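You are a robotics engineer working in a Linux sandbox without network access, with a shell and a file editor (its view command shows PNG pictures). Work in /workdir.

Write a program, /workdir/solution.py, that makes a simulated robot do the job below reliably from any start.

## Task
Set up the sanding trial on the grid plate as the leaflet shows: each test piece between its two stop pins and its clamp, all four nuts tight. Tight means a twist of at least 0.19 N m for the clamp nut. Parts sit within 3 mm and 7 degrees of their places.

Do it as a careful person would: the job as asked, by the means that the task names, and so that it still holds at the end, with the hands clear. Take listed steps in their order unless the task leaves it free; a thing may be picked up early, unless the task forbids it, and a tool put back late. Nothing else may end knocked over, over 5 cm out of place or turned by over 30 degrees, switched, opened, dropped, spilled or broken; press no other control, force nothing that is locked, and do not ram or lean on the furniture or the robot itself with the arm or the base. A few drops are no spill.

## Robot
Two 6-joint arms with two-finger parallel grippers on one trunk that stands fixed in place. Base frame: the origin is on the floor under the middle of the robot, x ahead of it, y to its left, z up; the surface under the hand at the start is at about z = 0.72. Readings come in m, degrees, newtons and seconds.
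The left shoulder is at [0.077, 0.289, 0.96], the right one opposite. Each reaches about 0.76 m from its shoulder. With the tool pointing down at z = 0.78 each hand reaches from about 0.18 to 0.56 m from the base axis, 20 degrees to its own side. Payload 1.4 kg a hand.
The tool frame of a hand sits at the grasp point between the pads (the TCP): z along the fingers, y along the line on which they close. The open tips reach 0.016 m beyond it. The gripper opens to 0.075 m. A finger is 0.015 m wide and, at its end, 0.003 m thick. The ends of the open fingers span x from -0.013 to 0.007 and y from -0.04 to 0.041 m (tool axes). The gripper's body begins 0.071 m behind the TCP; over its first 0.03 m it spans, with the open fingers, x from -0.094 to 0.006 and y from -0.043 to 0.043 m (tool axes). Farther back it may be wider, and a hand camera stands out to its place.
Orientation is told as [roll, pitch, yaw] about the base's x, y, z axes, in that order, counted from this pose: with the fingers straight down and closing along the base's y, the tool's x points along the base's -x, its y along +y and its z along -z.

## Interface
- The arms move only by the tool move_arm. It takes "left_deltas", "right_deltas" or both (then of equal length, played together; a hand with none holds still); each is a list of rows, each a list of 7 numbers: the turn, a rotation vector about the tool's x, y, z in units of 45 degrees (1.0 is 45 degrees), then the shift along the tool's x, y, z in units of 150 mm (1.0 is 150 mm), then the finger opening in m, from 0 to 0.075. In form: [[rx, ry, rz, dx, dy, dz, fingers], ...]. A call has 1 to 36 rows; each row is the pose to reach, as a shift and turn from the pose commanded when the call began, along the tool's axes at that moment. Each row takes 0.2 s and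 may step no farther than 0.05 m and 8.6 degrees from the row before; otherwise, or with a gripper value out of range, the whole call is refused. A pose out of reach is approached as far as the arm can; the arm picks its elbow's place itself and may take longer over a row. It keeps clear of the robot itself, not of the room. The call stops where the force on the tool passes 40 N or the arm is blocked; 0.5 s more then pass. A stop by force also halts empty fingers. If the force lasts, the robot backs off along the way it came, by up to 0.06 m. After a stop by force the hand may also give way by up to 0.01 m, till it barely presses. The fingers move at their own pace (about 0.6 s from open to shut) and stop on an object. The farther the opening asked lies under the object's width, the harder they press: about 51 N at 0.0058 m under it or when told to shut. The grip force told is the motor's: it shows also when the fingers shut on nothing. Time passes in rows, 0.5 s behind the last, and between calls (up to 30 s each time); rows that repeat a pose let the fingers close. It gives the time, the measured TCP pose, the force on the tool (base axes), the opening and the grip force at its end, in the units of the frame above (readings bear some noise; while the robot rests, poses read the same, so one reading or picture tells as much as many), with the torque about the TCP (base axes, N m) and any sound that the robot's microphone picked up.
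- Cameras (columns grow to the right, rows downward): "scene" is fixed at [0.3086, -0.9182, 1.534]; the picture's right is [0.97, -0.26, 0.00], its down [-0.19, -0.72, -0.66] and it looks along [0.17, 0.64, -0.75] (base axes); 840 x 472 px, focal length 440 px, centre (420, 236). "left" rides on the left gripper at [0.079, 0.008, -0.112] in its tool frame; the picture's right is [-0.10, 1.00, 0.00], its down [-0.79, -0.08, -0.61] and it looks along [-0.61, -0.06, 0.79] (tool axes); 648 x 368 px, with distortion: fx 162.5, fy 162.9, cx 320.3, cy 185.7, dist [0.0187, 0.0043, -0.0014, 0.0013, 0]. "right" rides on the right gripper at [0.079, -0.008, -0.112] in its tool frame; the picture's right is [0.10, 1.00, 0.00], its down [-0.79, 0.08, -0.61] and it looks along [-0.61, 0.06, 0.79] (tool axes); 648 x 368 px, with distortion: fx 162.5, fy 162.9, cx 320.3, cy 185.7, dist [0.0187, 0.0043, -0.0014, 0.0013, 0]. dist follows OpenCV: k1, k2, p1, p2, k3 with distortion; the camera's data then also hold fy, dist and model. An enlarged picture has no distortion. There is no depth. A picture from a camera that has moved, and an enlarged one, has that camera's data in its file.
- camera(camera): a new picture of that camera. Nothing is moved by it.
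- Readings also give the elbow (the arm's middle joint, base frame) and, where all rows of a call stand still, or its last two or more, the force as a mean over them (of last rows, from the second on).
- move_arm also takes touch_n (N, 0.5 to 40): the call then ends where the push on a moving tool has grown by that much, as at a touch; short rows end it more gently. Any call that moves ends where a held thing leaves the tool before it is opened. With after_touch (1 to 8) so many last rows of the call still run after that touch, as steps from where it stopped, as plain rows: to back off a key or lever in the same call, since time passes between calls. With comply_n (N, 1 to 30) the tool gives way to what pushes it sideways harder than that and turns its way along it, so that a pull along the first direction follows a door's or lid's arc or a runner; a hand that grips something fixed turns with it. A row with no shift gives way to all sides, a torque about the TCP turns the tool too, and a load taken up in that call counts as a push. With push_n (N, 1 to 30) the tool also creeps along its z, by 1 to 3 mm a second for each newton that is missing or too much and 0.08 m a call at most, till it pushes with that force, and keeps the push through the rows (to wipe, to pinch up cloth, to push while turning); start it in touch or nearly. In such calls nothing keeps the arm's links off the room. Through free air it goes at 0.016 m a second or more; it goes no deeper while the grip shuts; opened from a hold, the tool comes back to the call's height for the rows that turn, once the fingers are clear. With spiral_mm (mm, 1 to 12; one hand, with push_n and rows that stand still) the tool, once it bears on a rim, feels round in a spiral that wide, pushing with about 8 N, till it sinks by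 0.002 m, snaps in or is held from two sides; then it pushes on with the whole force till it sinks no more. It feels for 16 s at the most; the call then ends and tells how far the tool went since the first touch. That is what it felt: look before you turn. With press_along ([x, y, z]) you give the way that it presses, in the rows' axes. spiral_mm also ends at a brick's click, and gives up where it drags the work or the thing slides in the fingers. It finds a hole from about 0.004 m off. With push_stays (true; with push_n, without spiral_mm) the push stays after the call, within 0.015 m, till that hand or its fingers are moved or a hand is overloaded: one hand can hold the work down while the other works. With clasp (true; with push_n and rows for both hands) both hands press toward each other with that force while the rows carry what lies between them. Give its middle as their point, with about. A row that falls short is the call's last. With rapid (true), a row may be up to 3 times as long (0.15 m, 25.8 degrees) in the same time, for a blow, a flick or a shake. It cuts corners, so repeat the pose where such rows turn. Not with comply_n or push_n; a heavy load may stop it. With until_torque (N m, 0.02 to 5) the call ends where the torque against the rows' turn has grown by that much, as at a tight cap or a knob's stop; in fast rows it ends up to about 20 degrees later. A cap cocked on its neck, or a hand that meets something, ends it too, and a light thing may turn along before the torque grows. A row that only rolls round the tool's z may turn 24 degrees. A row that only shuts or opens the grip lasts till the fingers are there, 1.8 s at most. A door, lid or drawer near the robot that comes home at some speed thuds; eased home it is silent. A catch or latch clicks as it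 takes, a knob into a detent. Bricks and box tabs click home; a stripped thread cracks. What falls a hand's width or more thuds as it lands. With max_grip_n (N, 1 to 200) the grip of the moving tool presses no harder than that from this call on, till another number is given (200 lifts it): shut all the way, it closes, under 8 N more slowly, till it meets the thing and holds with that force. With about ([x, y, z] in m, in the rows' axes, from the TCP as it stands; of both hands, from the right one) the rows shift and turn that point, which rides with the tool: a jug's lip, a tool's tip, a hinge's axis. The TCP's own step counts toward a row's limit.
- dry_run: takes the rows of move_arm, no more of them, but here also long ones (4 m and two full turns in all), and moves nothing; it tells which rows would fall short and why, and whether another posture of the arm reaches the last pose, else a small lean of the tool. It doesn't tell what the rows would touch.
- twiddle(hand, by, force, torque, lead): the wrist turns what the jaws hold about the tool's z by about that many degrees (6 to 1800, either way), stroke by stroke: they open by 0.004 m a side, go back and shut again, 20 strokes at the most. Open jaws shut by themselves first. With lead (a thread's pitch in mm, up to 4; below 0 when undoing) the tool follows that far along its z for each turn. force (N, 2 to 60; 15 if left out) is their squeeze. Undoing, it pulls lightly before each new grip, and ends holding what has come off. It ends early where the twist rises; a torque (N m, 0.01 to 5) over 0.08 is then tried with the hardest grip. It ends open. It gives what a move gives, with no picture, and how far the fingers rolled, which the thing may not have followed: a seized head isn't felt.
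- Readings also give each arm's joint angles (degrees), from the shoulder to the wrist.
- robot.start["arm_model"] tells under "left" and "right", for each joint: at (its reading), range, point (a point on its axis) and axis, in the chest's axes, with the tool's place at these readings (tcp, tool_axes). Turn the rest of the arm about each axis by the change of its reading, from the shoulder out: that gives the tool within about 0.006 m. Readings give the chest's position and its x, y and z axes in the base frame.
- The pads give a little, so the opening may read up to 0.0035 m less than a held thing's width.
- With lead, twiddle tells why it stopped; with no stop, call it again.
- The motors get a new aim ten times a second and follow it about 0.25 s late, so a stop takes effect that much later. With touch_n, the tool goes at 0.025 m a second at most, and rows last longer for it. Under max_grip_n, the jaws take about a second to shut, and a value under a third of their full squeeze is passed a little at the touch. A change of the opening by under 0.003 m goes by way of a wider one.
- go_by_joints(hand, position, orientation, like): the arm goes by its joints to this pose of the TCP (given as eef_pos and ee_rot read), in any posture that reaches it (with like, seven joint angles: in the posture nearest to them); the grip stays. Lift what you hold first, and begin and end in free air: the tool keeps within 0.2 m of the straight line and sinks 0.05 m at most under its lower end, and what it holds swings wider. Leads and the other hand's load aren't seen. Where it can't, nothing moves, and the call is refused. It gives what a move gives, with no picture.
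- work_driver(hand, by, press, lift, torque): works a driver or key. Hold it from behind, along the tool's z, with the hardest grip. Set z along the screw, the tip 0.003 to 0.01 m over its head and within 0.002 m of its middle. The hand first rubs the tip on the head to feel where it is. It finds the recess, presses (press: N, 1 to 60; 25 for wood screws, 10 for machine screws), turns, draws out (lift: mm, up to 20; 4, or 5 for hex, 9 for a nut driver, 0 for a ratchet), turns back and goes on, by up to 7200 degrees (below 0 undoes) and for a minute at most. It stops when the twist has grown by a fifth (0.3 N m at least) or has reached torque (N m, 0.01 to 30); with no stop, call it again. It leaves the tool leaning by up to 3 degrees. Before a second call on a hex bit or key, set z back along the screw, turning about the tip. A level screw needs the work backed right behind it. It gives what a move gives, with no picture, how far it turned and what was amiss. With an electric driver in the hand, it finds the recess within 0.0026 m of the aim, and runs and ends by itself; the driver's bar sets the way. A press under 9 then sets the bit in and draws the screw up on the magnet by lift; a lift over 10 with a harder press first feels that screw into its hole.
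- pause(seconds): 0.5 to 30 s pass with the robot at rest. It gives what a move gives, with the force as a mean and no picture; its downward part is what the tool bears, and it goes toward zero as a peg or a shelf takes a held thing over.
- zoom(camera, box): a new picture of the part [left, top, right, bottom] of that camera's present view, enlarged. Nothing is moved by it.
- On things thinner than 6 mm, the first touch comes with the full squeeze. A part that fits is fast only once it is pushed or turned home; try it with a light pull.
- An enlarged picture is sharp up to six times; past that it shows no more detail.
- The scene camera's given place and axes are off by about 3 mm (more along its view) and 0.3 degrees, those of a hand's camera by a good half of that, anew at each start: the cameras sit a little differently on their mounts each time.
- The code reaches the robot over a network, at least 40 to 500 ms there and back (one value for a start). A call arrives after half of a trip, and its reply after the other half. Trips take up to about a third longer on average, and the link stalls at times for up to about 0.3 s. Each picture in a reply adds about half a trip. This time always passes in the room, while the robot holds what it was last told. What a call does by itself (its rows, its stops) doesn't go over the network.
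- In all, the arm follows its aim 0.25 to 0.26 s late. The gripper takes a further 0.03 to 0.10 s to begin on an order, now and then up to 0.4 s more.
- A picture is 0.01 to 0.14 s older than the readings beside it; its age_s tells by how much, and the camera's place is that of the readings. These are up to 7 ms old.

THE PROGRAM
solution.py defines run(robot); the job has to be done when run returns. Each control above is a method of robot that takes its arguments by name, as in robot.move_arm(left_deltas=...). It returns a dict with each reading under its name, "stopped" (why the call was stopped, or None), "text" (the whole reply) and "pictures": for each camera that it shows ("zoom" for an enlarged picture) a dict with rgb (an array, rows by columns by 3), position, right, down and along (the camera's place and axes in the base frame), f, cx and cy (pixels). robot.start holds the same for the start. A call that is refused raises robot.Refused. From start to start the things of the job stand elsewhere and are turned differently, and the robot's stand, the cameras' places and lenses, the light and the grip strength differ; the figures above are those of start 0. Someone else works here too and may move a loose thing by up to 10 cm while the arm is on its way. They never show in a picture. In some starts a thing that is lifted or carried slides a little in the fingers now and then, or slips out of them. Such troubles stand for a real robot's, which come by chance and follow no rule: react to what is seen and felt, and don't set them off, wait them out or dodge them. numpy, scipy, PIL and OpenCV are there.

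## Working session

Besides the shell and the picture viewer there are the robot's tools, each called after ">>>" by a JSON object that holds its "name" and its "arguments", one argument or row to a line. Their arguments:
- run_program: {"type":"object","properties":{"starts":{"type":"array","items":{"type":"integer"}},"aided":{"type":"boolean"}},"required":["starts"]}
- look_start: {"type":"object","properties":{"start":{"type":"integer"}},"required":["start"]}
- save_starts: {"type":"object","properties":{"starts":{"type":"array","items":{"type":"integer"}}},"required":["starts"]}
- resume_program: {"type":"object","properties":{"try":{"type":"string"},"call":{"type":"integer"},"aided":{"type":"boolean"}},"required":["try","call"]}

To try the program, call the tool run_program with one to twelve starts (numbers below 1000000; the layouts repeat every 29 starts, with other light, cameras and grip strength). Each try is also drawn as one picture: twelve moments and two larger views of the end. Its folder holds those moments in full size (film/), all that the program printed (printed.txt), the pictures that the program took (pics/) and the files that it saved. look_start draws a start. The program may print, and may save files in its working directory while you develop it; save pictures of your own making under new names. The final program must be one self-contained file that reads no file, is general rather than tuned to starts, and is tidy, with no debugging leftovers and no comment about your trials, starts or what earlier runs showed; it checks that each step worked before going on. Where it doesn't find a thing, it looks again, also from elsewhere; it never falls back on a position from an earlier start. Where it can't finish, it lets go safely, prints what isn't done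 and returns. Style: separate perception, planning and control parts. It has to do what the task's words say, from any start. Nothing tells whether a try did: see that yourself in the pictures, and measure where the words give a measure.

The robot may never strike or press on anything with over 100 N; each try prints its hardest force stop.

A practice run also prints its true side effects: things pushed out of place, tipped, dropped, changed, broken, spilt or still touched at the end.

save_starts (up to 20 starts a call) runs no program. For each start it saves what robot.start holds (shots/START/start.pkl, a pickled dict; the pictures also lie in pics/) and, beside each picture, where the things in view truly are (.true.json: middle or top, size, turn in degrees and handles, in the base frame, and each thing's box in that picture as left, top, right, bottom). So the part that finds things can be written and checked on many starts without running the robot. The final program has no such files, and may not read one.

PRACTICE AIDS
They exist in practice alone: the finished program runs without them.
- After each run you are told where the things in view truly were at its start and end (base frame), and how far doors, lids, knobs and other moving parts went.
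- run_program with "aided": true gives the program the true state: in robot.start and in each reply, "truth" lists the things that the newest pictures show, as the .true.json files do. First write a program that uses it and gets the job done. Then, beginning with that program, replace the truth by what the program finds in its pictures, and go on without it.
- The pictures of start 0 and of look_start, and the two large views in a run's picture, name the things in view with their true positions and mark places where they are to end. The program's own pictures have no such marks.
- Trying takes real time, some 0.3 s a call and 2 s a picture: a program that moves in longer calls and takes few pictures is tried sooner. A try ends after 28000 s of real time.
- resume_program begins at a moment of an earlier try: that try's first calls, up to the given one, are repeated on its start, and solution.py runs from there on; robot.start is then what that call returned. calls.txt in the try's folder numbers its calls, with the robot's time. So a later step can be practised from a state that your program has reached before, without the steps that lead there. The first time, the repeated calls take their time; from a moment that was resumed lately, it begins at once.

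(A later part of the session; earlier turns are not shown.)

View /workdir/pics/m0.png

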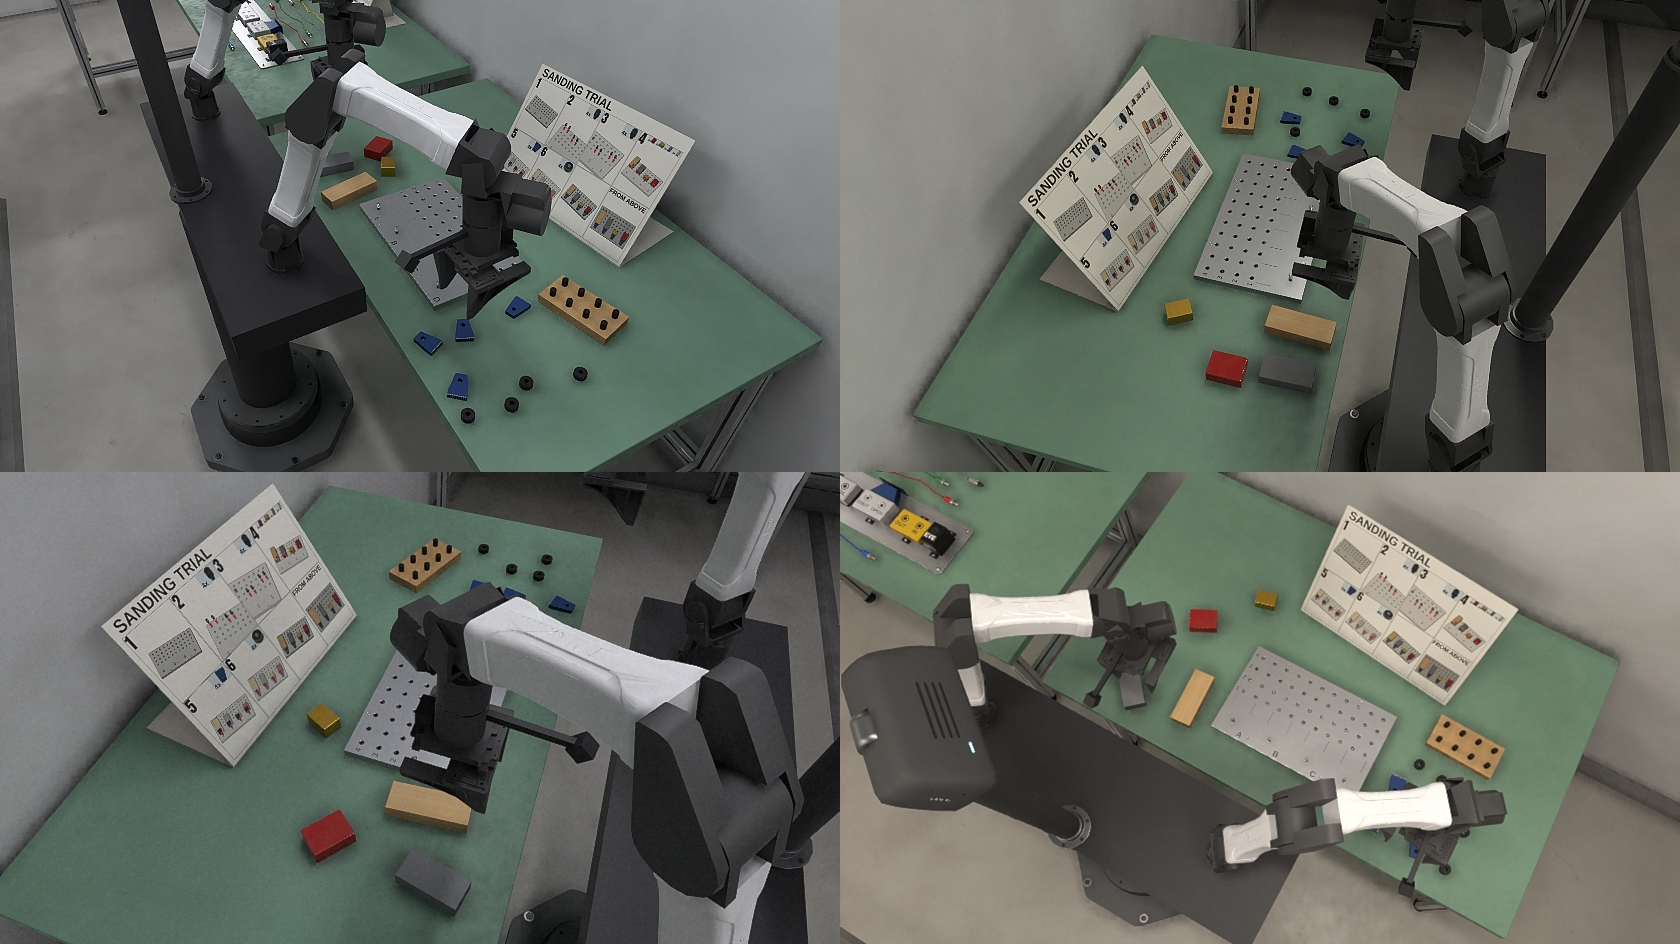

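View /workdir/pics/m1.png

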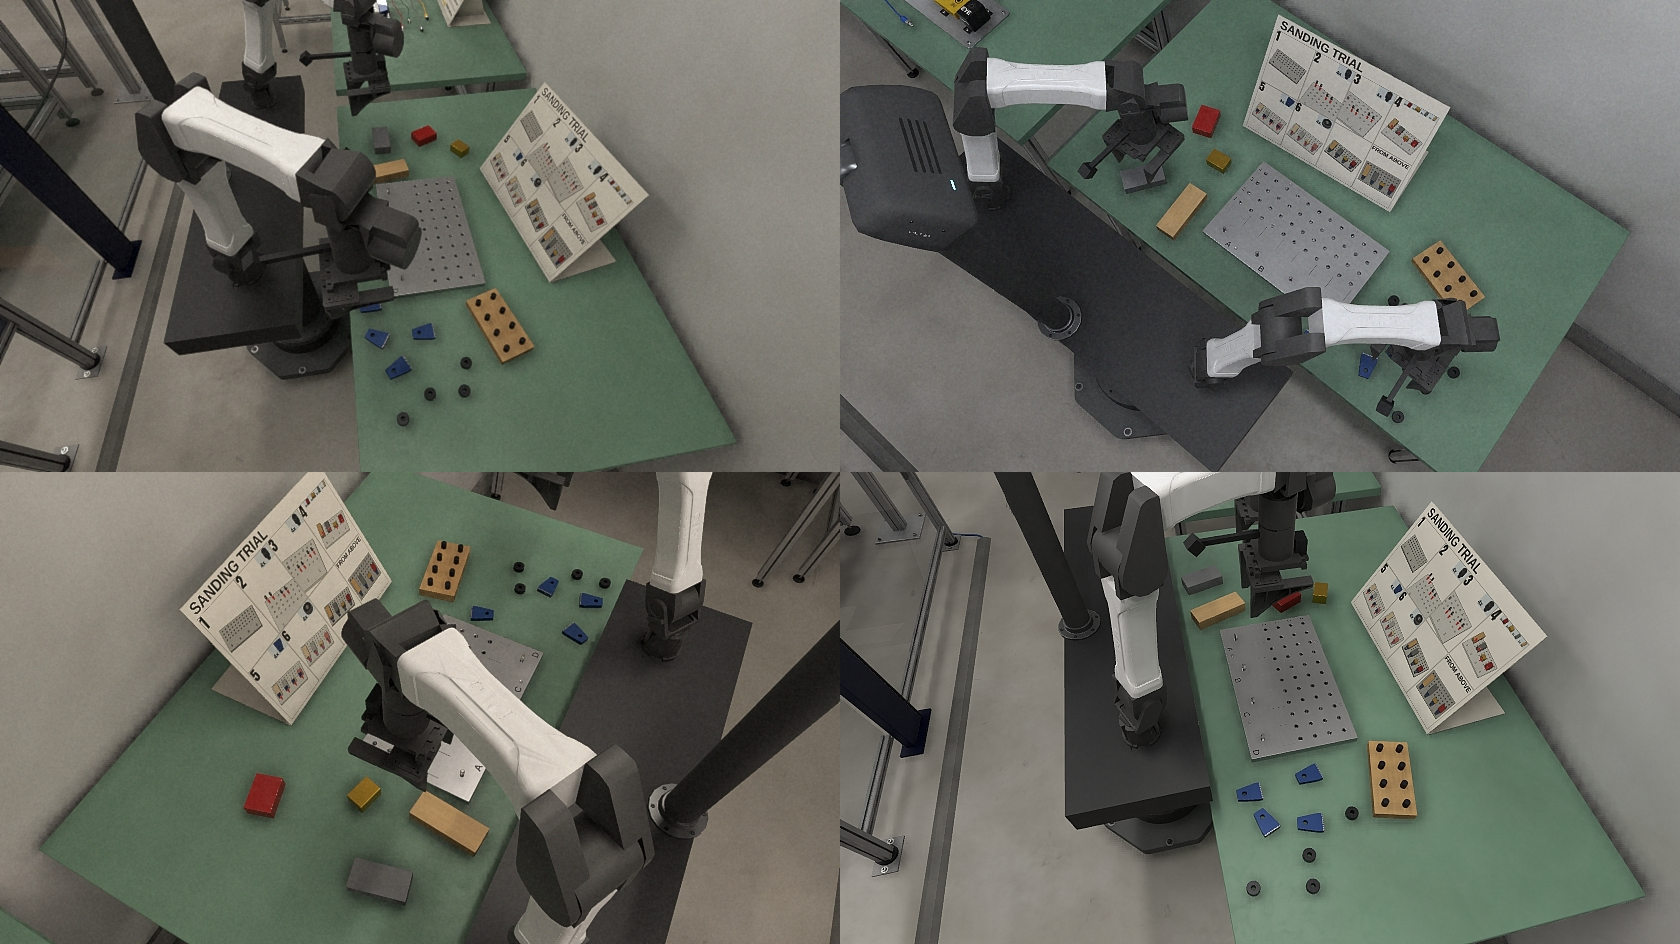

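View /workdir/pics/m2.png

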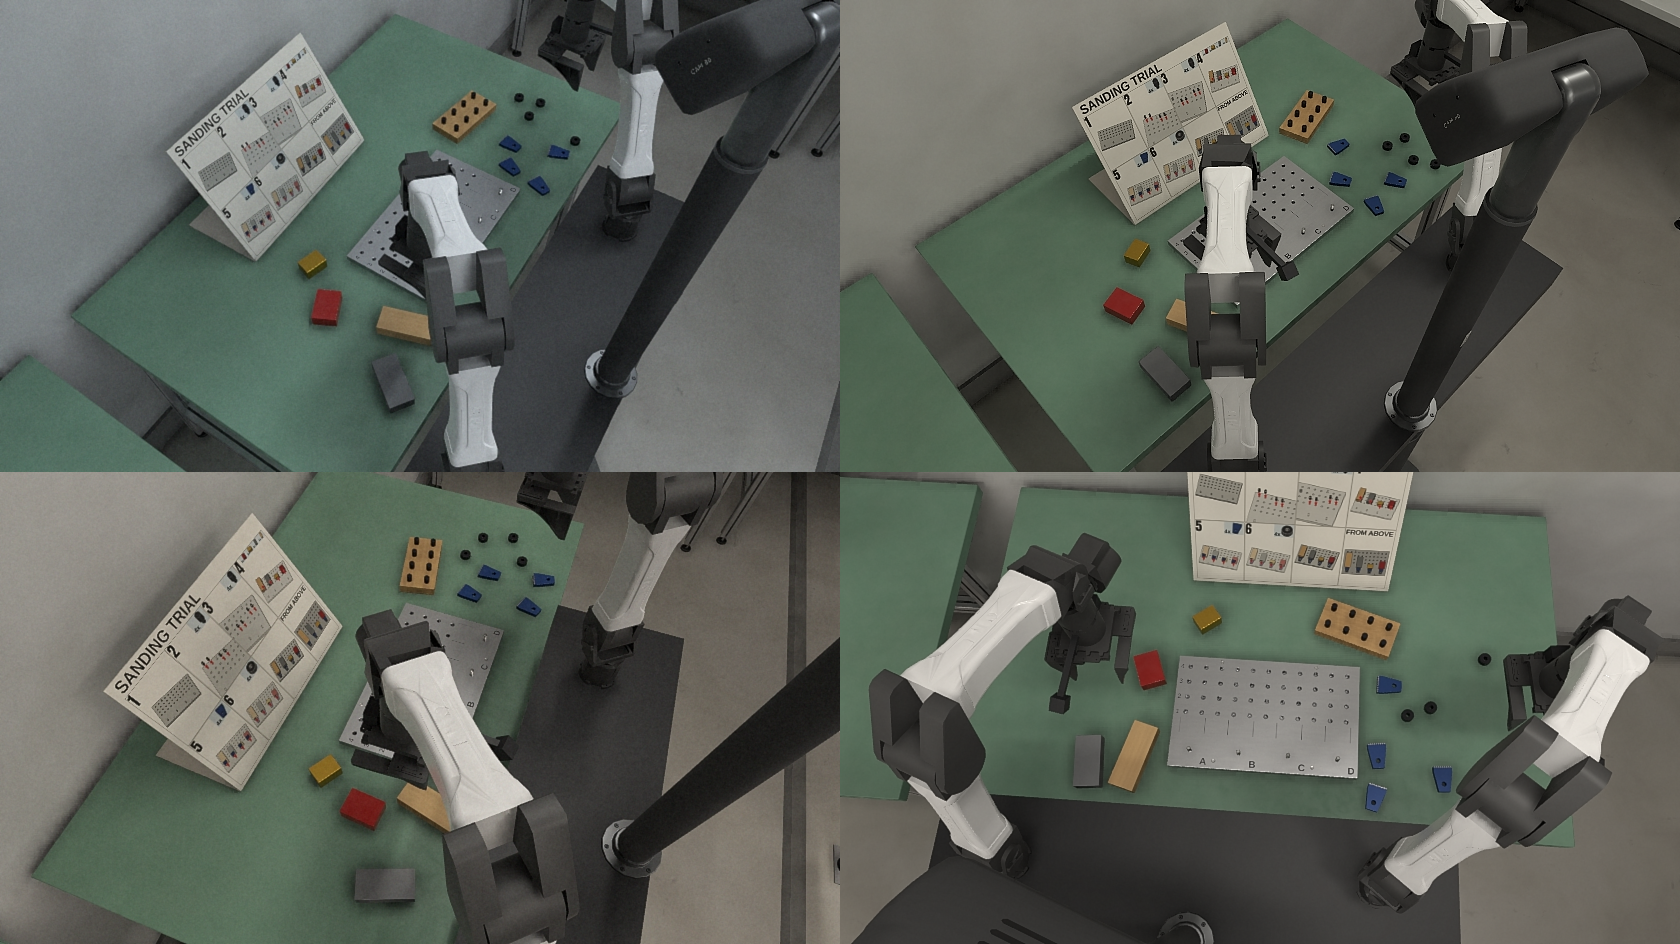

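>>> {"name": "look_start", "arguments": {
  "start": 12
}}

```text
time_s: 0.0
left_eef_pos: [0.3561, 0.1747, 0.9482]
left_ee_rot: [0.2, -0.4, 0.0]
left_force: [-0.7, -0.4, -0.5]
left_wrist_torque: [-0.01, -0.02, 0.03]
left_opening: 0.075
left_grasp_force: 0.1
left_joint angles: [20.4, 19.8, 0.0, 88.4, 71.5, 90.4, 20.4]
left_elbow: [0.1629, 0.2619, 1.2082]
right_eef_pos: [0.3222, -0.5331, 0.9486]
right_ee_rot: [-1.0, 0.2, -0.2]
right_force: [-0.5, 0.4, -0.2]
right_wrist_torque: [0.0, -0.02, 0.01]
right_opening: 0.075
right_grasp_force: 0.0
right_joint angles: [-36.9, 24.8, 0.0, 81.4, 73.2, 90.9, -36.7]
right_elbow: [0.165, -0.379, 1.2]
chest position: [0.0, -0.0002, 0.96]
chest axes: [[1.0, -0.0004, 0.0], [0.0004, 1.0, 0.0], [0.0, 0.0, 1.0]]
pictures: runs/003_start12/pics/000_scene.png, runs/003_start12/pics/000_right.png, runs/003_start12/pics/000_left.png
```

```bash
cd /workdir; cat > solution.py <<'EOF'
import numpy as np, cv2, pickle
def run(robot):
    for box in ([320, 170, 530, 320], [325,180,465,259], [400,180,540,259], [325,235,465,314], [400,235,540,314], [345,0,485,79], [440,0,580,79], [345,40,485,119], [440,45,580,124], [520,240,660,350], [220,230,360,330], [280,120,420,220]):
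        r = robot.zoom(camera="scene", box=box)
        print(r["text"])
EOF
```

```text
(no output)
```

>>> {"name": "run_program", "arguments": {
  "starts": [12],
  "aided": true
}}

```text
start 12: the program ran to its end; ended at 4 s after 12 calls; force stops 0; side effects: none; picture: runs/004_start12/film.png
truly, at the start (base frame, m): beech test piece middle [0.269, 0.15, 0.734], turned -106.0 degrees; stop pin middle [0.571, -0.215, 0.743], turned -108.0 degrees; stop pin middle [0.559, -0.253, 0.743], turned -108.0 degrees; side clamp middle [0.221, -0.32, 0.725], turned -104.0 degrees; primed test piece middle [0.253, 0.237, 0.734], turned -84.0 degrees; stop pin middle [0.546, -0.291, 0.743], turned -108.0 degrees; stop pin middle [0.534, -0.329, 0.743], turned -108.0 degrees; side clamp middle [0.266, -0.452, 0.725], turned -86.0 degrees; brass test piece middle [0.57, 0.036, 0.734], turned -52.0 degrees; stop pin middle [0.609, -0.227, 0.743], turned -108.0 degrees; stop pin middle [0.597, -0.265, 0.743], turned -108.0 degrees; side clamp middle [0.304, -0.324, 0.725], turned -84.0 degrees; lacquered test piece middle [0.449, 0.142, 0.734], turned -69.0 degrees; stop pin middle [0.584, -0.303, 0.743], turned -108.0 degrees; stop pin middle [0.572, -0.341, 0.743], turned -108.0 degrees; side clamp middle [0.452, -0.347, 0.725], turned -2.0 degrees
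truly, at the end (base frame, m): beech test piece middle [0.269, 0.15, 0.734], turned -106.0 degrees; stop pin middle [0.571, -0.215, 0.743], turned -108.0 degrees; stop pin middle [0.559, -0.253, 0.743], turned -108.0 degrees; side clamp middle [0.221, -0.32, 0.725], turned -104.0 degrees; primed test piece middle [0.253, 0.237, 0.734], turned -84.0 degrees; stop pin middle [0.546, -0.291, 0.743], turned -108.0 degrees; stop pin middle [0.534, -0.329, 0.743], turned -108.0 degrees; side clamp middle [0.266, -0.452, 0.725], turned -86.0 degrees; brass test piece middle [0.57, 0.036, 0.734], turned -52.0 degrees; stop pin middle [0.609, -0.227, 0.743], turned -108.0 degrees; stop pin middle [0.597, -0.265, 0.743], turned -108.0 degrees; side clamp middle [0.304, -0.324, 0.725], turned -84.0 degrees; lacquered test piece middle [0.449, 0.142, 0.734], turned -69.0 degrees; stop pin middle [0.584, -0.303, 0.743], turned -108.0 degrees; stop pin middle [0.572, -0.341, 0.743], turned -108.0 degrees; side clamp middle [0.452, -0.347, 0.725], turned -2.0 degrees
3.15 times; it has an f, cx and cy of its own
5.97 times; it has an f, cx and cy of its own
5.97 times; it has an f, cx and cy of its own
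5.97 times; it has an f, cx and cy of its own
5.97 times; it has an f, cx and cy of its own
5.97 times; it has an f, cx and cy of its own
5.97 times; it has an f, cx and cy of its own
5.97 times; it has an f, cx and cy of its own
5.97 times; it has an f, cx and cy of its own
4.29 times; it has an f, cx and cy of its own
4.72 times; it has an f, cx and cy of its own
4.72 times; it has an f, cx and cy of its own
```

View /workdir/runs/003_start12/pics/000_scene.png

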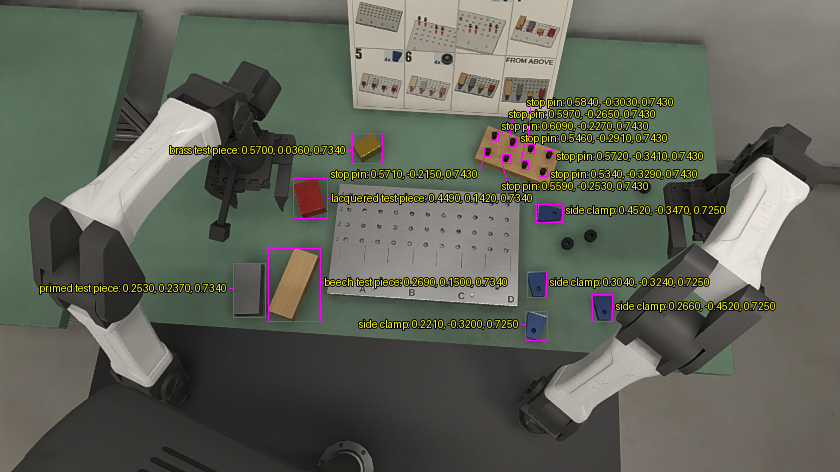

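View /workdir/runs/004_start12/pics/001_zoom.png

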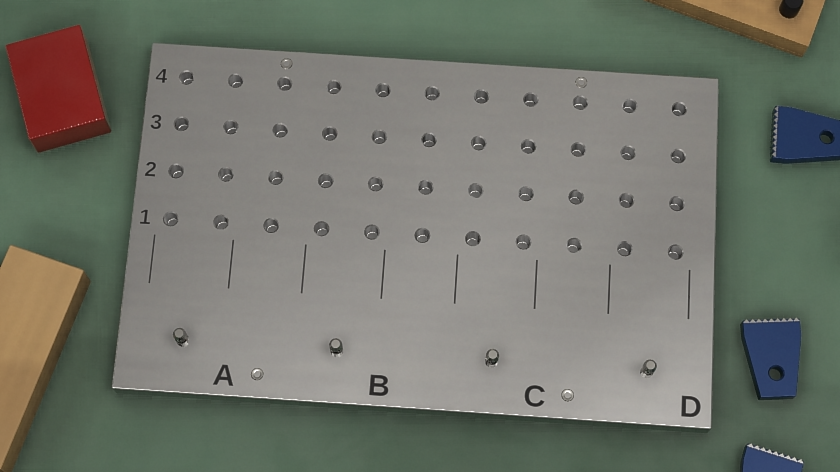

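View /workdir/runs/004_start12/pics/004_zoom.png

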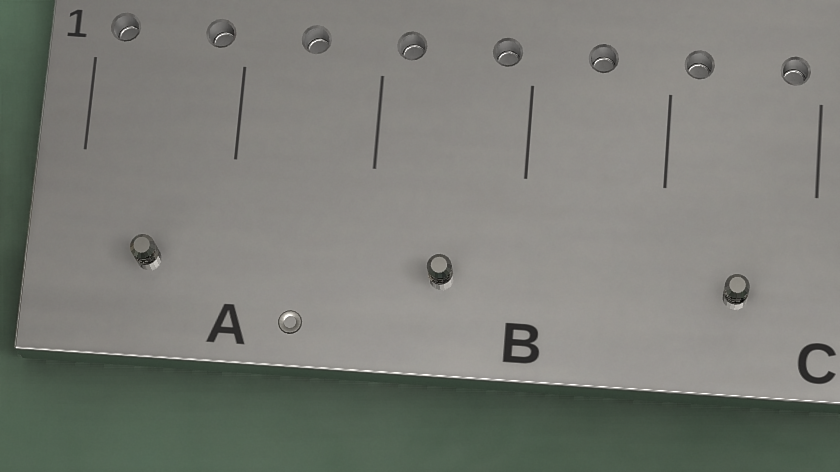

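View /workdir/runs/004_start12/pics/009_zoom.png

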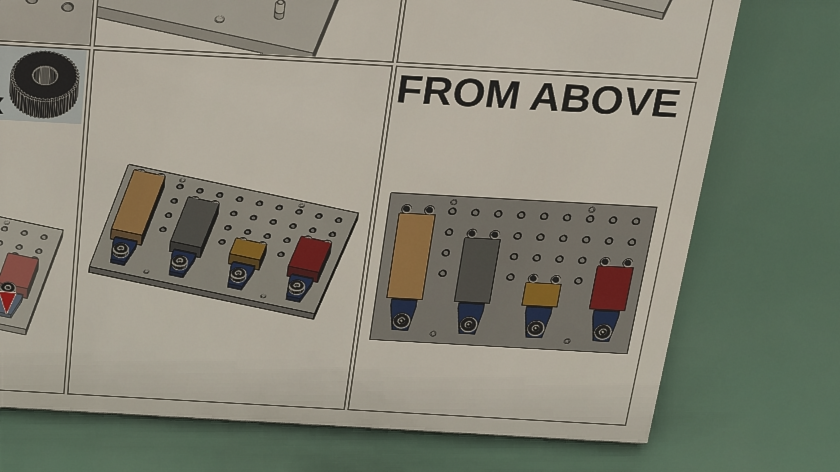

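View /workdir/runs/004_start12/pics/006_zoom.png

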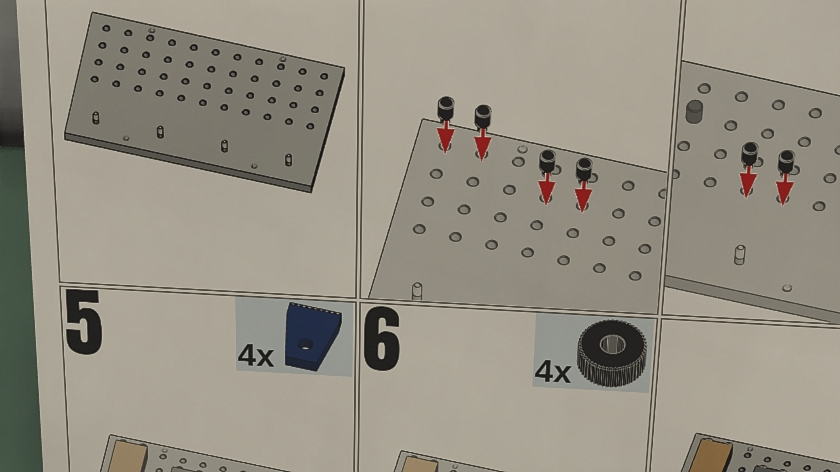

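View /workdir/runs/004_start12/pics/010_zoom.png

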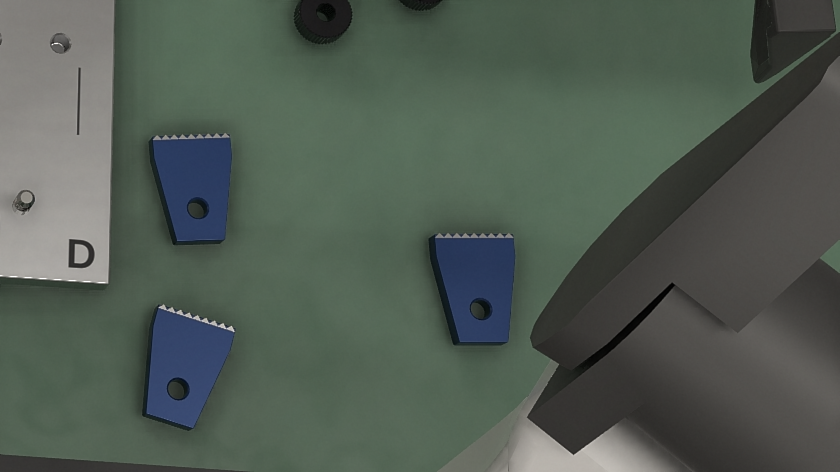

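```bash
cd /workdir; cat > solution.py <<'EOF'
import numpy as np, cv2, pickle, time, os
from scipy.spatial.transform import Rotation as Rot
R0 = np.diag([-1., 1., -1.])
def pose(r, h):
    return np.array(r[h+"_eef_pos"]), Rot.from_euler("xyz", r[h+"_ee_rot"], degrees=True).as_matrix() @ R0
def rows_to(p0, Ra, p1, Rb, grip, step=0.03, hold=1):
    d = Ra.T @ (p1 - p0); w = Rot.from_matrix(Ra.T @ Rb).as_rotvec()
    n = int(max(1, np.ceil(np.linalg.norm(d)/step), np.ceil(np.degrees(np.linalg.norm(w))/7)))
    rows = [list(w*(i/n)/(np.pi/4)) + list(d*(i/n)/0.15) + [grip] for i in range(1, n+1)]
    return rows + [rows[-1]]*hold
def run(robot):
    print(os.getcwd())
    r = robot.start
    log = []
    p, R = pose(r, "right")
    for tgt, g in (([0.38,-0.15,0.90],0.075), ([0.38,-0.15,0.80],0.03), ([0.38,-0.15,0.77],0.013), ([0.28,-0.15,0.77],0.0)):
        t=time.time()
        r = robot.move_arm(right_deltas=rows_to(p, R, np.array(tgt), R0, g))
        print(time.time()-t, list(r["pictures"].keys()), r["text"])
        p, R = np.array(tgt), R0
        t=time.time()
        c = robot.camera(camera="right")
        print(time.time()-t, c["text"], [k for k in c])
        t=time.time()
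        z = robot.zoom(camera="right", box=[220,100,420,220])
        print(time.time()-t, z["text"], {k:v for k,v in z["pictures"]["zoom"].items() if k!="rgb"}, z["pictures"]["zoom"]["rgb"].shape)
        z = robot.zoom(camera="scene", box=[330,170,560,320])
        print(z.get("truth"))
EOF
```

```text
(no output)
```

>>> {"name": "run_program", "arguments": {
  "starts": [12]
}}

```text
start 12: the program ran to its end; ended at 12 s after 16 calls; force stops 0; side effects: none; picture: runs/005_start12/film.png
truly, at the start (base frame, m): beech test piece middle [0.269, 0.15, 0.734], turned -106.0 degrees; stop pin middle [0.571, -0.215, 0.743], turned -108.0 degrees; stop pin middle [0.559, -0.253, 0.743], turned -108.0 degrees; side clamp middle [0.221, -0.32, 0.725], turned -104.0 degrees; primed test piece middle [0.253, 0.237, 0.734], turned -84.0 degrees; stop pin middle [0.546, -0.291, 0.743], turned -108.0 degrees; stop pin middle [0.534, -0.329, 0.743], turned -108.0 degrees; side clamp middle [0.266, -0.452, 0.725], turned -86.0 degrees; brass test piece middle [0.57, 0.036, 0.734], turned -52.0 degrees; stop pin middle [0.609, -0.227, 0.743], turned -108.0 degrees; stop pin middle [0.597, -0.265, 0.743], turned -108.0 degrees; side clamp middle [0.304, -0.324, 0.725], turned -84.0 degrees; lacquered test piece middle [0.449, 0.142, 0.734], turned -69.0 degrees; stop pin middle [0.584, -0.303, 0.743], turned -108.0 degrees; stop pin middle [0.572, -0.341, 0.743], turned -108.0 degrees; side clamp middle [0.452, -0.347, 0.725], turned -2.0 degrees
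truly, at the end (base frame, m): beech test piece middle [0.269, 0.15, 0.734], turned -106.0 degrees; stop pin middle [0.571, -0.215, 0.743], turned -108.0 degrees; stop pin middle [0.559, -0.253, 0.743], turned -108.0 degrees; side clamp middle [0.221, -0.32, 0.725], turned -104.0 degrees; primed test piece middle [0.253, 0.237, 0.734], turned -84.0 degrees; stop pin middle [0.546, -0.291, 0.743], turned -108.0 degrees; stop pin middle [0.534, -0.329, 0.743], turned -108.0 degrees; side clamp middle [0.266, -0.452, 0.725], turned -86.0 degrees; brass test piece middle [0.57, 0.036, 0.734], turned -52.0 degrees; stop pin middle [0.609, -0.227, 0.743], turned -108.0 degrees; stop pin middle [0.597, -0.265, 0.743], turned -108.0 degrees; side clamp middle [0.304, -0.324, 0.725], turned -84.0 degrees; lacquered test piece middle [0.449, 0.142, 0.734], turned -69.0 degrees; stop pin middle [0.584, -0.303, 0.743], turned -108.0 degrees; stop pin middle [0.572, -0.341, 0.743], turned -108.0 degrees; side clamp middle [0.452, -0.347, 0.725], turned -2.0 degrees
,  0.9175]), 'right': array([-0.0988,  0.9951,  0.003 ]), 'down': array([0.7834, 0.0759, 0.617 ]), 'along': array([ 0.6137,  0.0633, -0.787 ]), 'f': 507.9, 'cx': 325.6, 'cy': 265.1, 'age_s': 0.045} (372, 648, 3)
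None
0.9641134738922119 [] time_s: 8.6
left_eef_pos: [0.3561, 0.175, 0.9482]
left_ee_rot: [0.2, -0.4, 0.0]
left_force: [0.7, 0.5, 1.4]
left_wrist_torque: [0.05, 0.04, 0.0]
left_opening: 0.075
left_grasp_force: 0.1
left_joint angles: [20.4, 19.8, 0.0, 88.3, 71.5, 90.4, 20.4]
left_elbow: [0.1629, 0.2619, 1.2082]
right_eef_pos: [0.3814, -0.1493, 0.7729]
right_ee_rot: [0.2, 0.0, -0.1]
right_force: [3.5, 2.0, 0.5]
right_wrist_torque: [0.0, 0.12, -0.05]
right_opening: 0.0127
right_grasp_force: 0.1
right_joint angles: [22.3, 40.3, 0.0, 99.4, 40.2, 89.9, 22.4]
right_elbow: [0.236, -0.2281, 1.1609]
right joints allow a turn about the tool's z of: [90.0, -140.0]
chest position: [0.0, -0.0002, 0.96]
chest axes: [[1.0, 0.0, 0.0], [0.0, 1.0, 0.0], [0.0, 0.0, 1.0]]
0.751596212387085 taken ['stopped', 'text', 'taken', 'pictures']
0.7367570400238037 3.13 times; it has an f, cx and cy of its own {'position': array([ 0.302 , -0.1581,  0.8857]), 'right': array([-0.0966,  0.9953,  0.0012]), 'down': array([0.7875, 0.0756, 0.6117]), 'along': array([ 0.6088,  0.06  , -0.7911]), 'f': 507.9, 'cx': 325.6, 'cy': 265.1, 'age_s': 0.02} (372, 648, 3)
None
1.2836112976074219 [] time_s: 11.3
left_eef_pos: [0.3561, 0.175, 0.9482]
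left_ee_rot: [0.2, -0.4, 0.0]
left_force: [-0.1, -0.8, 0.5]
left_wrist_torque: [-0.02, -0.03, -0.02]
left_opening: 0.075
left_grasp_force: 0.1
left_joint angles: [20.4, 19.8, 0.0, 88.3, 71.5, 90.4, 20.4]
left_elbow: [0.1629, 0.2619, 1.2082]
right_eef_pos: [0.2808, -0.1513, 0.7714]
right_ee_rot: [0.0, 0.3, 0.0]
right_force: [3.5, 1.7, -3.6]
right_wrist_torque: [0.08, 0.01, 0.07]
right_opening: 0.0
right_grasp_force: 39.5
right_joint angles: [29.2, 25.7, 0.0, 125.7, 28.8, 89.8, 29.2]
right_elbow: [0.177, -0.234, 1.198]
right joints allow a turn about the tool's z of: [90.0, -160.0]
chest position: [0.0, -0.0002, 0.96]
chest axes: [[1.0, 0.0, 0.0], [0.0, 1.0, 0.0], [0.0, 0.0, 1.0]]
0.738882303237915 taken ['stopped', 'text', 'taken', 'pictures']
0.8340582847595215 3.13 times; it has an f, cx and cy of its own {'position': array([ 0.2021, -0.1603,  0.8845]), 'right': array([-0.0981,  0.9952, -0.    ]), 'down': array([0.7901, 0.0778, 0.6079]), 'along': array([ 0.6051,  0.0596, -0.794 ]), 'f': 507.9, 'cx': 325.6, 'cy': 265.1, 'age_s': 0.049} (372, 648, 3)
None
```

```bash
cd /workdir; head -40 runs/005_start12/printed.txt; ls runs/005_start12/pics | head -40; python3 -c "
import cv2, numpy as np, glob
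fs=sorted(glob.glob('runs/005_start12/pics/0*_right.png'))[1:]
ims=[cv2.imread(f) for f in fs]
print(fs)
cv2.imwrite('pics/a.png', np.vstack([np.hstack(ims[:2]),np.hstack(ims[2:])]))
fs=sorted(glob.glob('runs/005_start12/pics/0*_zoom.png'))
ims=[cv2.imread(f) for f in fs[0::2]]
cv2.imwrite('pics/b.png', np.vstack([np.hstack(ims[:2]),np.hstack(ims[2:])]))
ims=[cv2.imread(f) for f in fs[1::2]]
cv2.imwrite('pics/c.png', np.vstack([np.hstack(ims[:2]),np.hstack(ims[2:])]))
"
```

```text
/workdir/runs/005_start12
2.4305317401885986 [] time_s: 3.6
left_eef_pos: [0.3561, 0.175, 0.9482]
left_ee_rot: [0.2, -0.4, 0.0]
left_force: [-0.5, 0.4, -0.1]
left_wrist_torque: [-0.01, -0.01, 0.0]
left_opening: 0.075
left_grasp_force: 0.0
left_joint angles: [20.4, 19.8, 0.0, 88.3, 71.5, 90.4, 20.4]
left_elbow: [0.1629, 0.2619, 1.2082]
right_eef_pos: [0.3812, -0.1479, 0.8999]
right_ee_rot: [0.4, -0.3, 0.1]
right_force: [-3.1, -0.8, -1.1]
right_wrist_torque: [0.06, -0.01, 0.05]
right_opening: 0.075
right_grasp_force: 0.1
right_joint angles: [22.5, 28.8, 0.0, 86.7, 64.2, 89.8, 22.4]
right_elbow: [0.1958, -0.2442, 1.1911]
right joints allow a turn about the tool's z of: [90.0, -140.0]
chest position: [0.0, -0.0002, 0.96]
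chest axes: [[1.0, 0.0, 0.0], [0.0, 1.0, 0.0], [0.0, 0.0, 1.0]]
0.8187282085418701 taken ['stopped', 'text', 'taken', 'pictures']
0.7807238101959229 3.13 times; it has an f, cx and cy of its own {'position': array([ 0.3015, -0.1573,  1.0123]), 'right': array([-0.0998,  0.995 ,  0.0047]), 'down': array([0.784 , 0.0758, 0.616 ]), 'along': array([ 0.6126,  0.0651, -0.7876]), 'f': 507.9, 'cx': 325.6, 'cy': 265.1, 'age_s': 0.025} (372, 648, 3)
None
1.0410211086273193 [] time_s: 6.3
left_eef_pos: [0.3561, 0.175, 0.9482]
left_ee_rot: [0.2, -0.4, 0.0]
left_force: [0.5, 0.9, -1.0]
left_wrist_torque: [-0.02, 0.01, 0.03]
left_opening: 0.075
left_grasp_force: 0.0
left_joint angles: [20.4, 19.8, 0.0, 88.3, 71.5, 90.4, 20.4]
left_elbow: [0.1629, 0.2619, 1.2082]
right_eef_pos: [0.3812, -0.1477, 0.8053]
right_ee_rot: [0.3, -0.4, 0.1]
right_force: [2.8, 0.9, 2.3]
right_wrist_torque: [0.01, 0.05, 0.03]
right_opening: 0.0297
right_grasp_force: 0.2
right_joint angles: [22.6, 36.2, 0.0, 97.9, 45.5, 89.9, 22.5]
000_left.json
000_left.png
000_right.json
000_right.png
000_scene.json
000_scene.png
002_right.json
002_right.png
003_zoom.json
003_zoom.png
004_zoom.json
004_zoom.png
007_right.json
007_right.png
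008_zoom.json
008_zoom.png
009_zoom.json
009_zoom.png
011_right.json
011_right.png
012_zoom.json
012_zoom.png
013_zoom.json
013_zoom.png
015_right.json
015_right.png
017_zoom.json
017_zoom.png
018_zoom.json
018_zoom.png
['runs/005_start12/pics/002_right.png', 'runs/005_start12/pics/007_right.png', 'runs/005_start12/pics/011_right.png', 'runs/005_start12/pics/015_right.png']
```

View /workdir/pics/a.png

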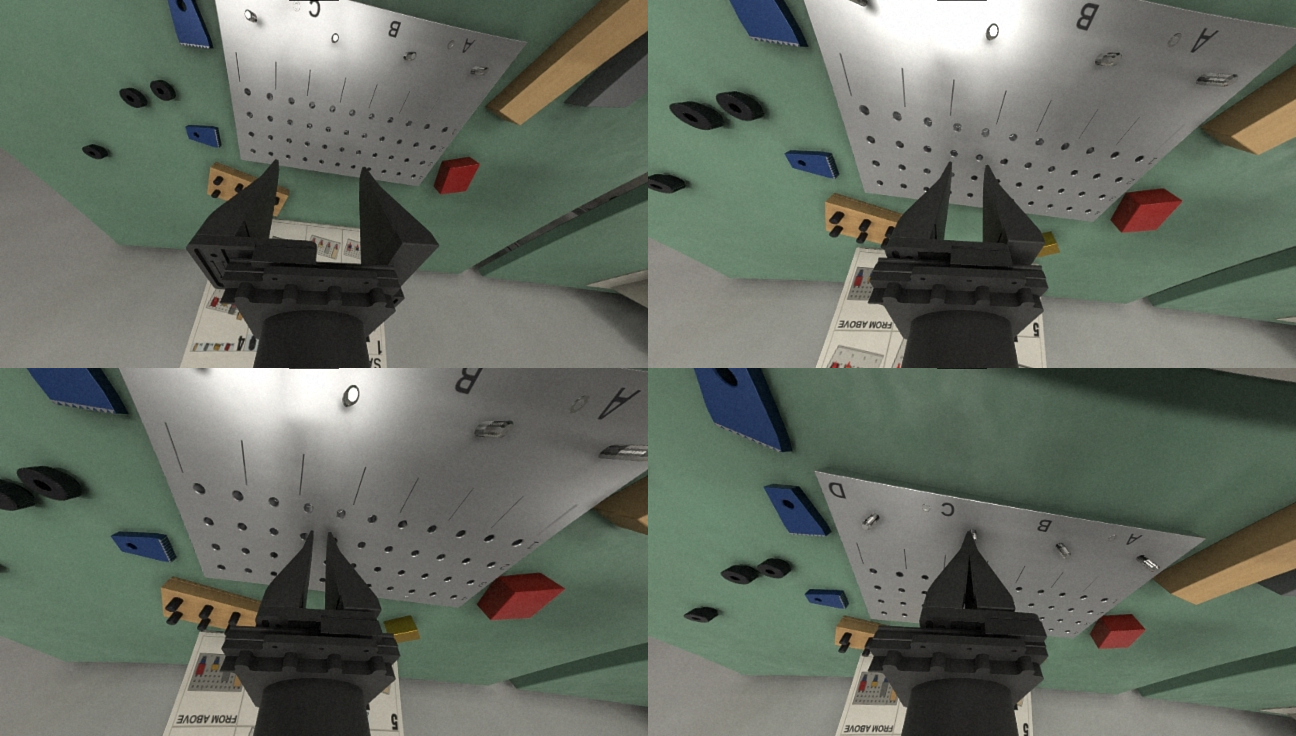

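View /workdir/pics/b.png

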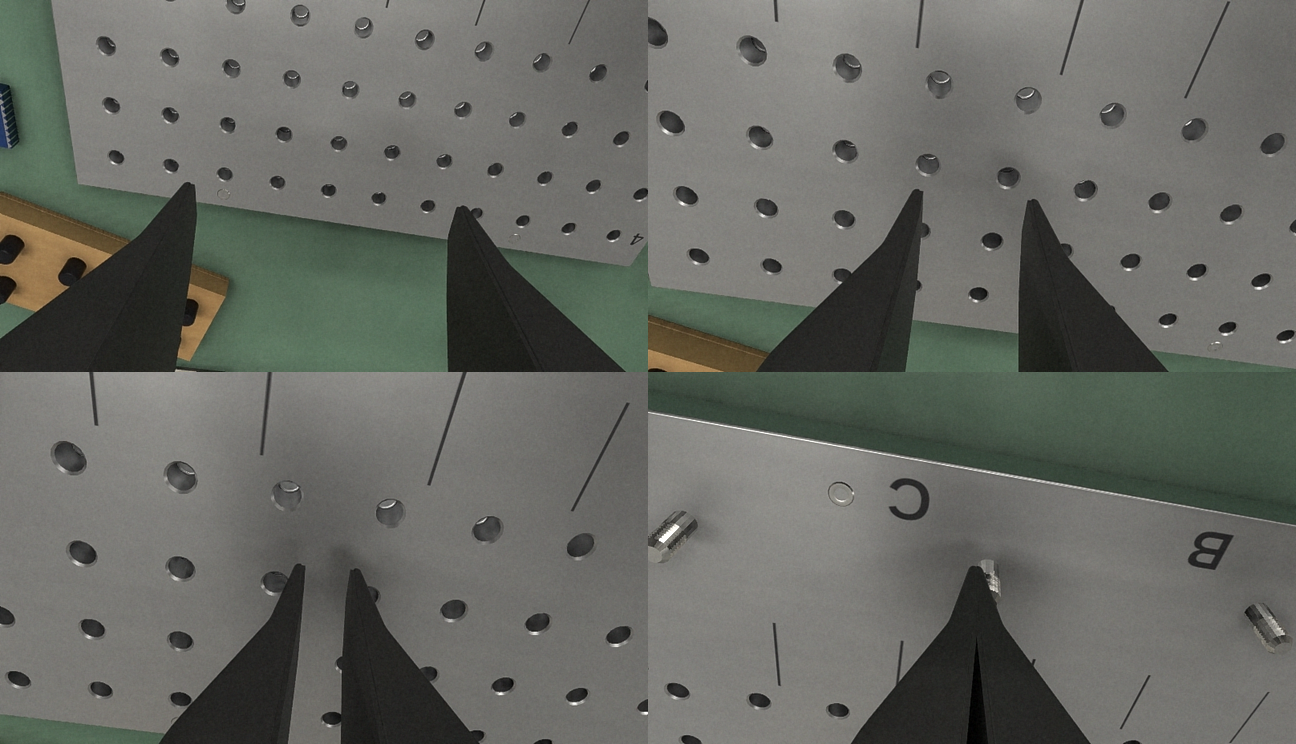

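View /workdir/runs/005_start12/film.png

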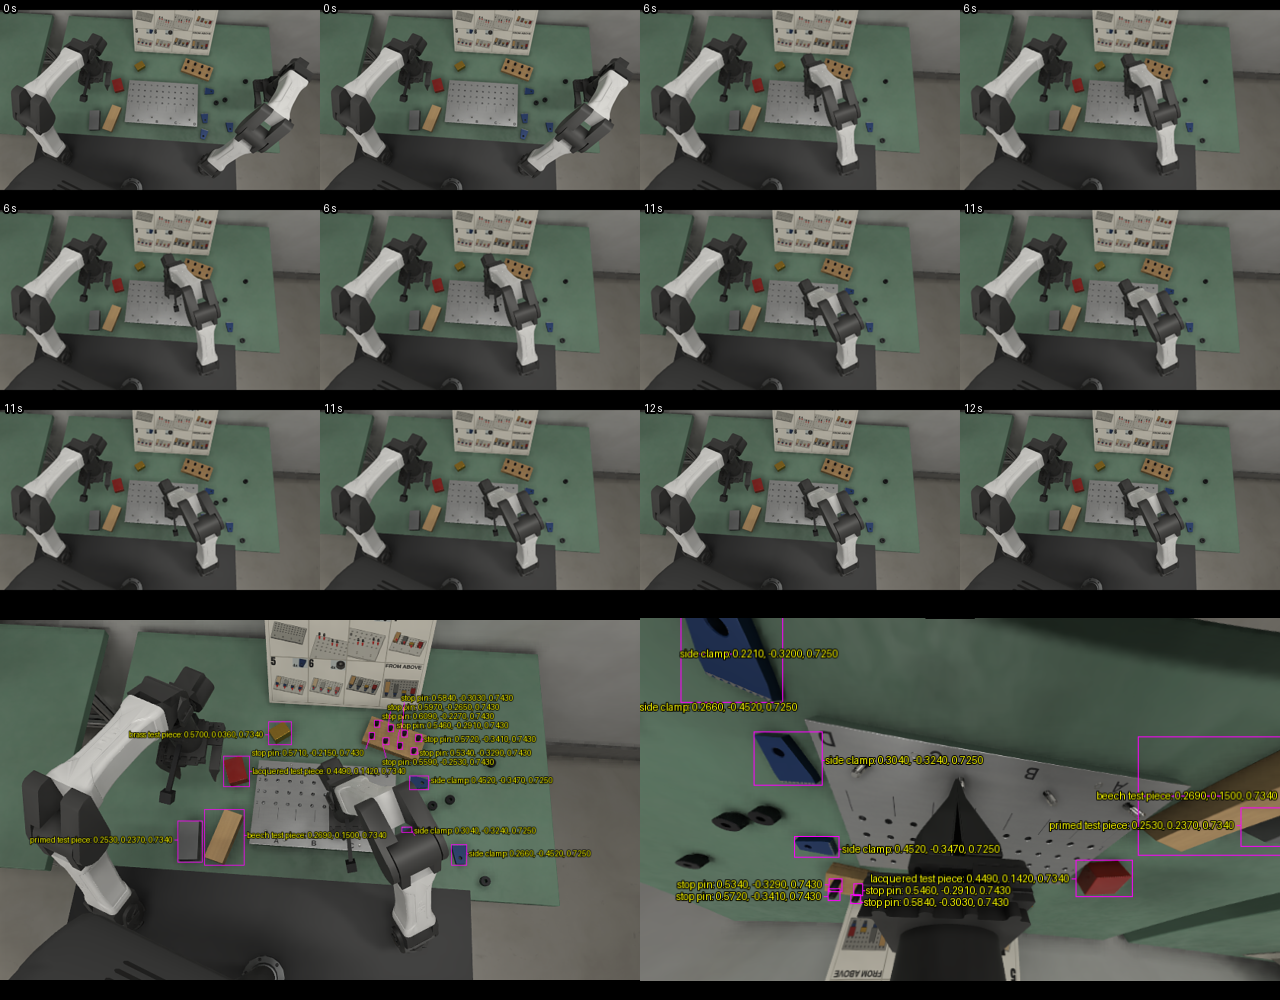

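```bash
mkdir -p /workdir/dev; cd /workdir; cat > dev/util.py <<'EOF'
import numpy as np, cv2, json, pickle, glob
def load(path):
    j = json.load(open(path.replace('.png', '.json')))
    j = {k: (np.array(v) if isinstance(v, list) else v) for k, v in j.items()}
    j['rgb'] = cv2.imread(path)[:, :, ::-1].copy()
    return j
def proj(p, P):
    P = np.atleast_2d(P) - p['position']
    c = np.stack([P @ p['right'], P @ p['down'], P @ p['along']], -1)
    return np.stack([p['f']*c[:,0]/c[:,2]+p['cx'], p['f']*c[:,1]/c[:,2]+p['cy']], -1)
def back(p, uv, z):
    uv = np.atleast_2d(uv).astype(float)
    d = ((uv[:,0:1]-p['cx'])/p['f'])*p['right'] + ((uv[:,1:2]-p['cy'])/p['f'])*p['down'] + p['along']
    return p['position'] + d*((z-p['position'][2])/d[:,2:3])
def ortho(p, x0, x1, y0, y1, z, res):
    xs = np.arange(x1, x0, -res); ys = np.arange(y1, y0, -res)
    X, Y = np.meshgrid(xs, ys, indexing='ij')
    uv = proj(p, np.stack([X.ravel(), Y.ravel(), np.full(X.size, z)], -1)).reshape(X.shape+(2,)).astype(np.float32)
    return cv2.remap(p['rgb'], uv[...,0], uv[...,1], cv2.INTER_CUBIC)
def save(n, im): cv2.imwrite('/workdir/pics/'+n+'.png', im[:, :, ::-1] if im.ndim==3 else im)
EOF
python3 -c "
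import sys; sys.path.insert(0,'dev')
from util import *
np.set_printoptions(precision=4, suppress=True)
p=load('runs/004_start12/pics/001_zoom.png')
uv=np.array([[170,219],[675,252],[186,77],[679,109]])
for z in (0.72,0.728,0.732,0.736):
    P=back(p,uv,z); print(z, np.linalg.norm(P[0]-P[1]), np.linalg.norm(P[2]-P[3]), np.linalg.norm(P[0]-P[2]),np.linalg.norm(P[1]-P[3]))
G=np.array([[0,.16],[0,-.16],[.096,.16],[.096,-.16]])
H=cv2.getPerspectiveTransform(uv.astype('f4'),G.astype('f4'))
for n,q in dict(c1=(153,43),c2=(718,79),c3=(711,428),c4=(112,388),sA=(182,341),sB=(336,350),sC=(491,360),sD=(648,371),l0=(154,235),l0b=(150,282),l1=(233,240),l7=(689,270),sc1=(286,63),sc2=(581,82),sc3=(257,374),sc4=(568,395)).items():
    print(n, cv2.perspectiveTransform(np.array([[q]],'f4'),H).ravel()*1000)
im=cv2.imread('runs/005_start12/pics/017_zoom.png'); cv2.imwrite('pics/a.png', cv2.resize(im,None,fx=2,fy=2,interpolation=cv2.INTER_CUBIC))
"

```

```text
0.72 0.32441403599656393 0.3242948598237058 0.09752181162710814 0.09714372115954777
0.728 0.32206299669230404 0.32194468419313277 0.09681506781605918 0.09643971738268725
0.732 0.32088747704017406 0.32076959637784613 0.0964616959105347 0.09608771549425697
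0.736 0.31971195738804403 0.3195945085625596 0.0961083240050104 0.0957357136058267
c1 [118.0241 183.9011]
c2 [ 118.4532 -184.8222]
c3 [-110.3915 -185.1162]
c4 [-110.0575  183.8611]
sA [-77.8414 144.1012]
sB [-77.1363  48.4098]
sC [-77.0195 -47.8808]
sD [ -77.4489 -145.3439]
l0 [-11.1365 168.9194]
l0b [-41.6874 168.0423]
l1 [-11.028  118.9424]
l7 [ -11.1441 -169.1331]
sc1 [110.1324  96.2801]
sc2 [110.222  -95.8671]
sc3 [-95.4266  95.8003]
sc4 [-95.76  -96.515]
```

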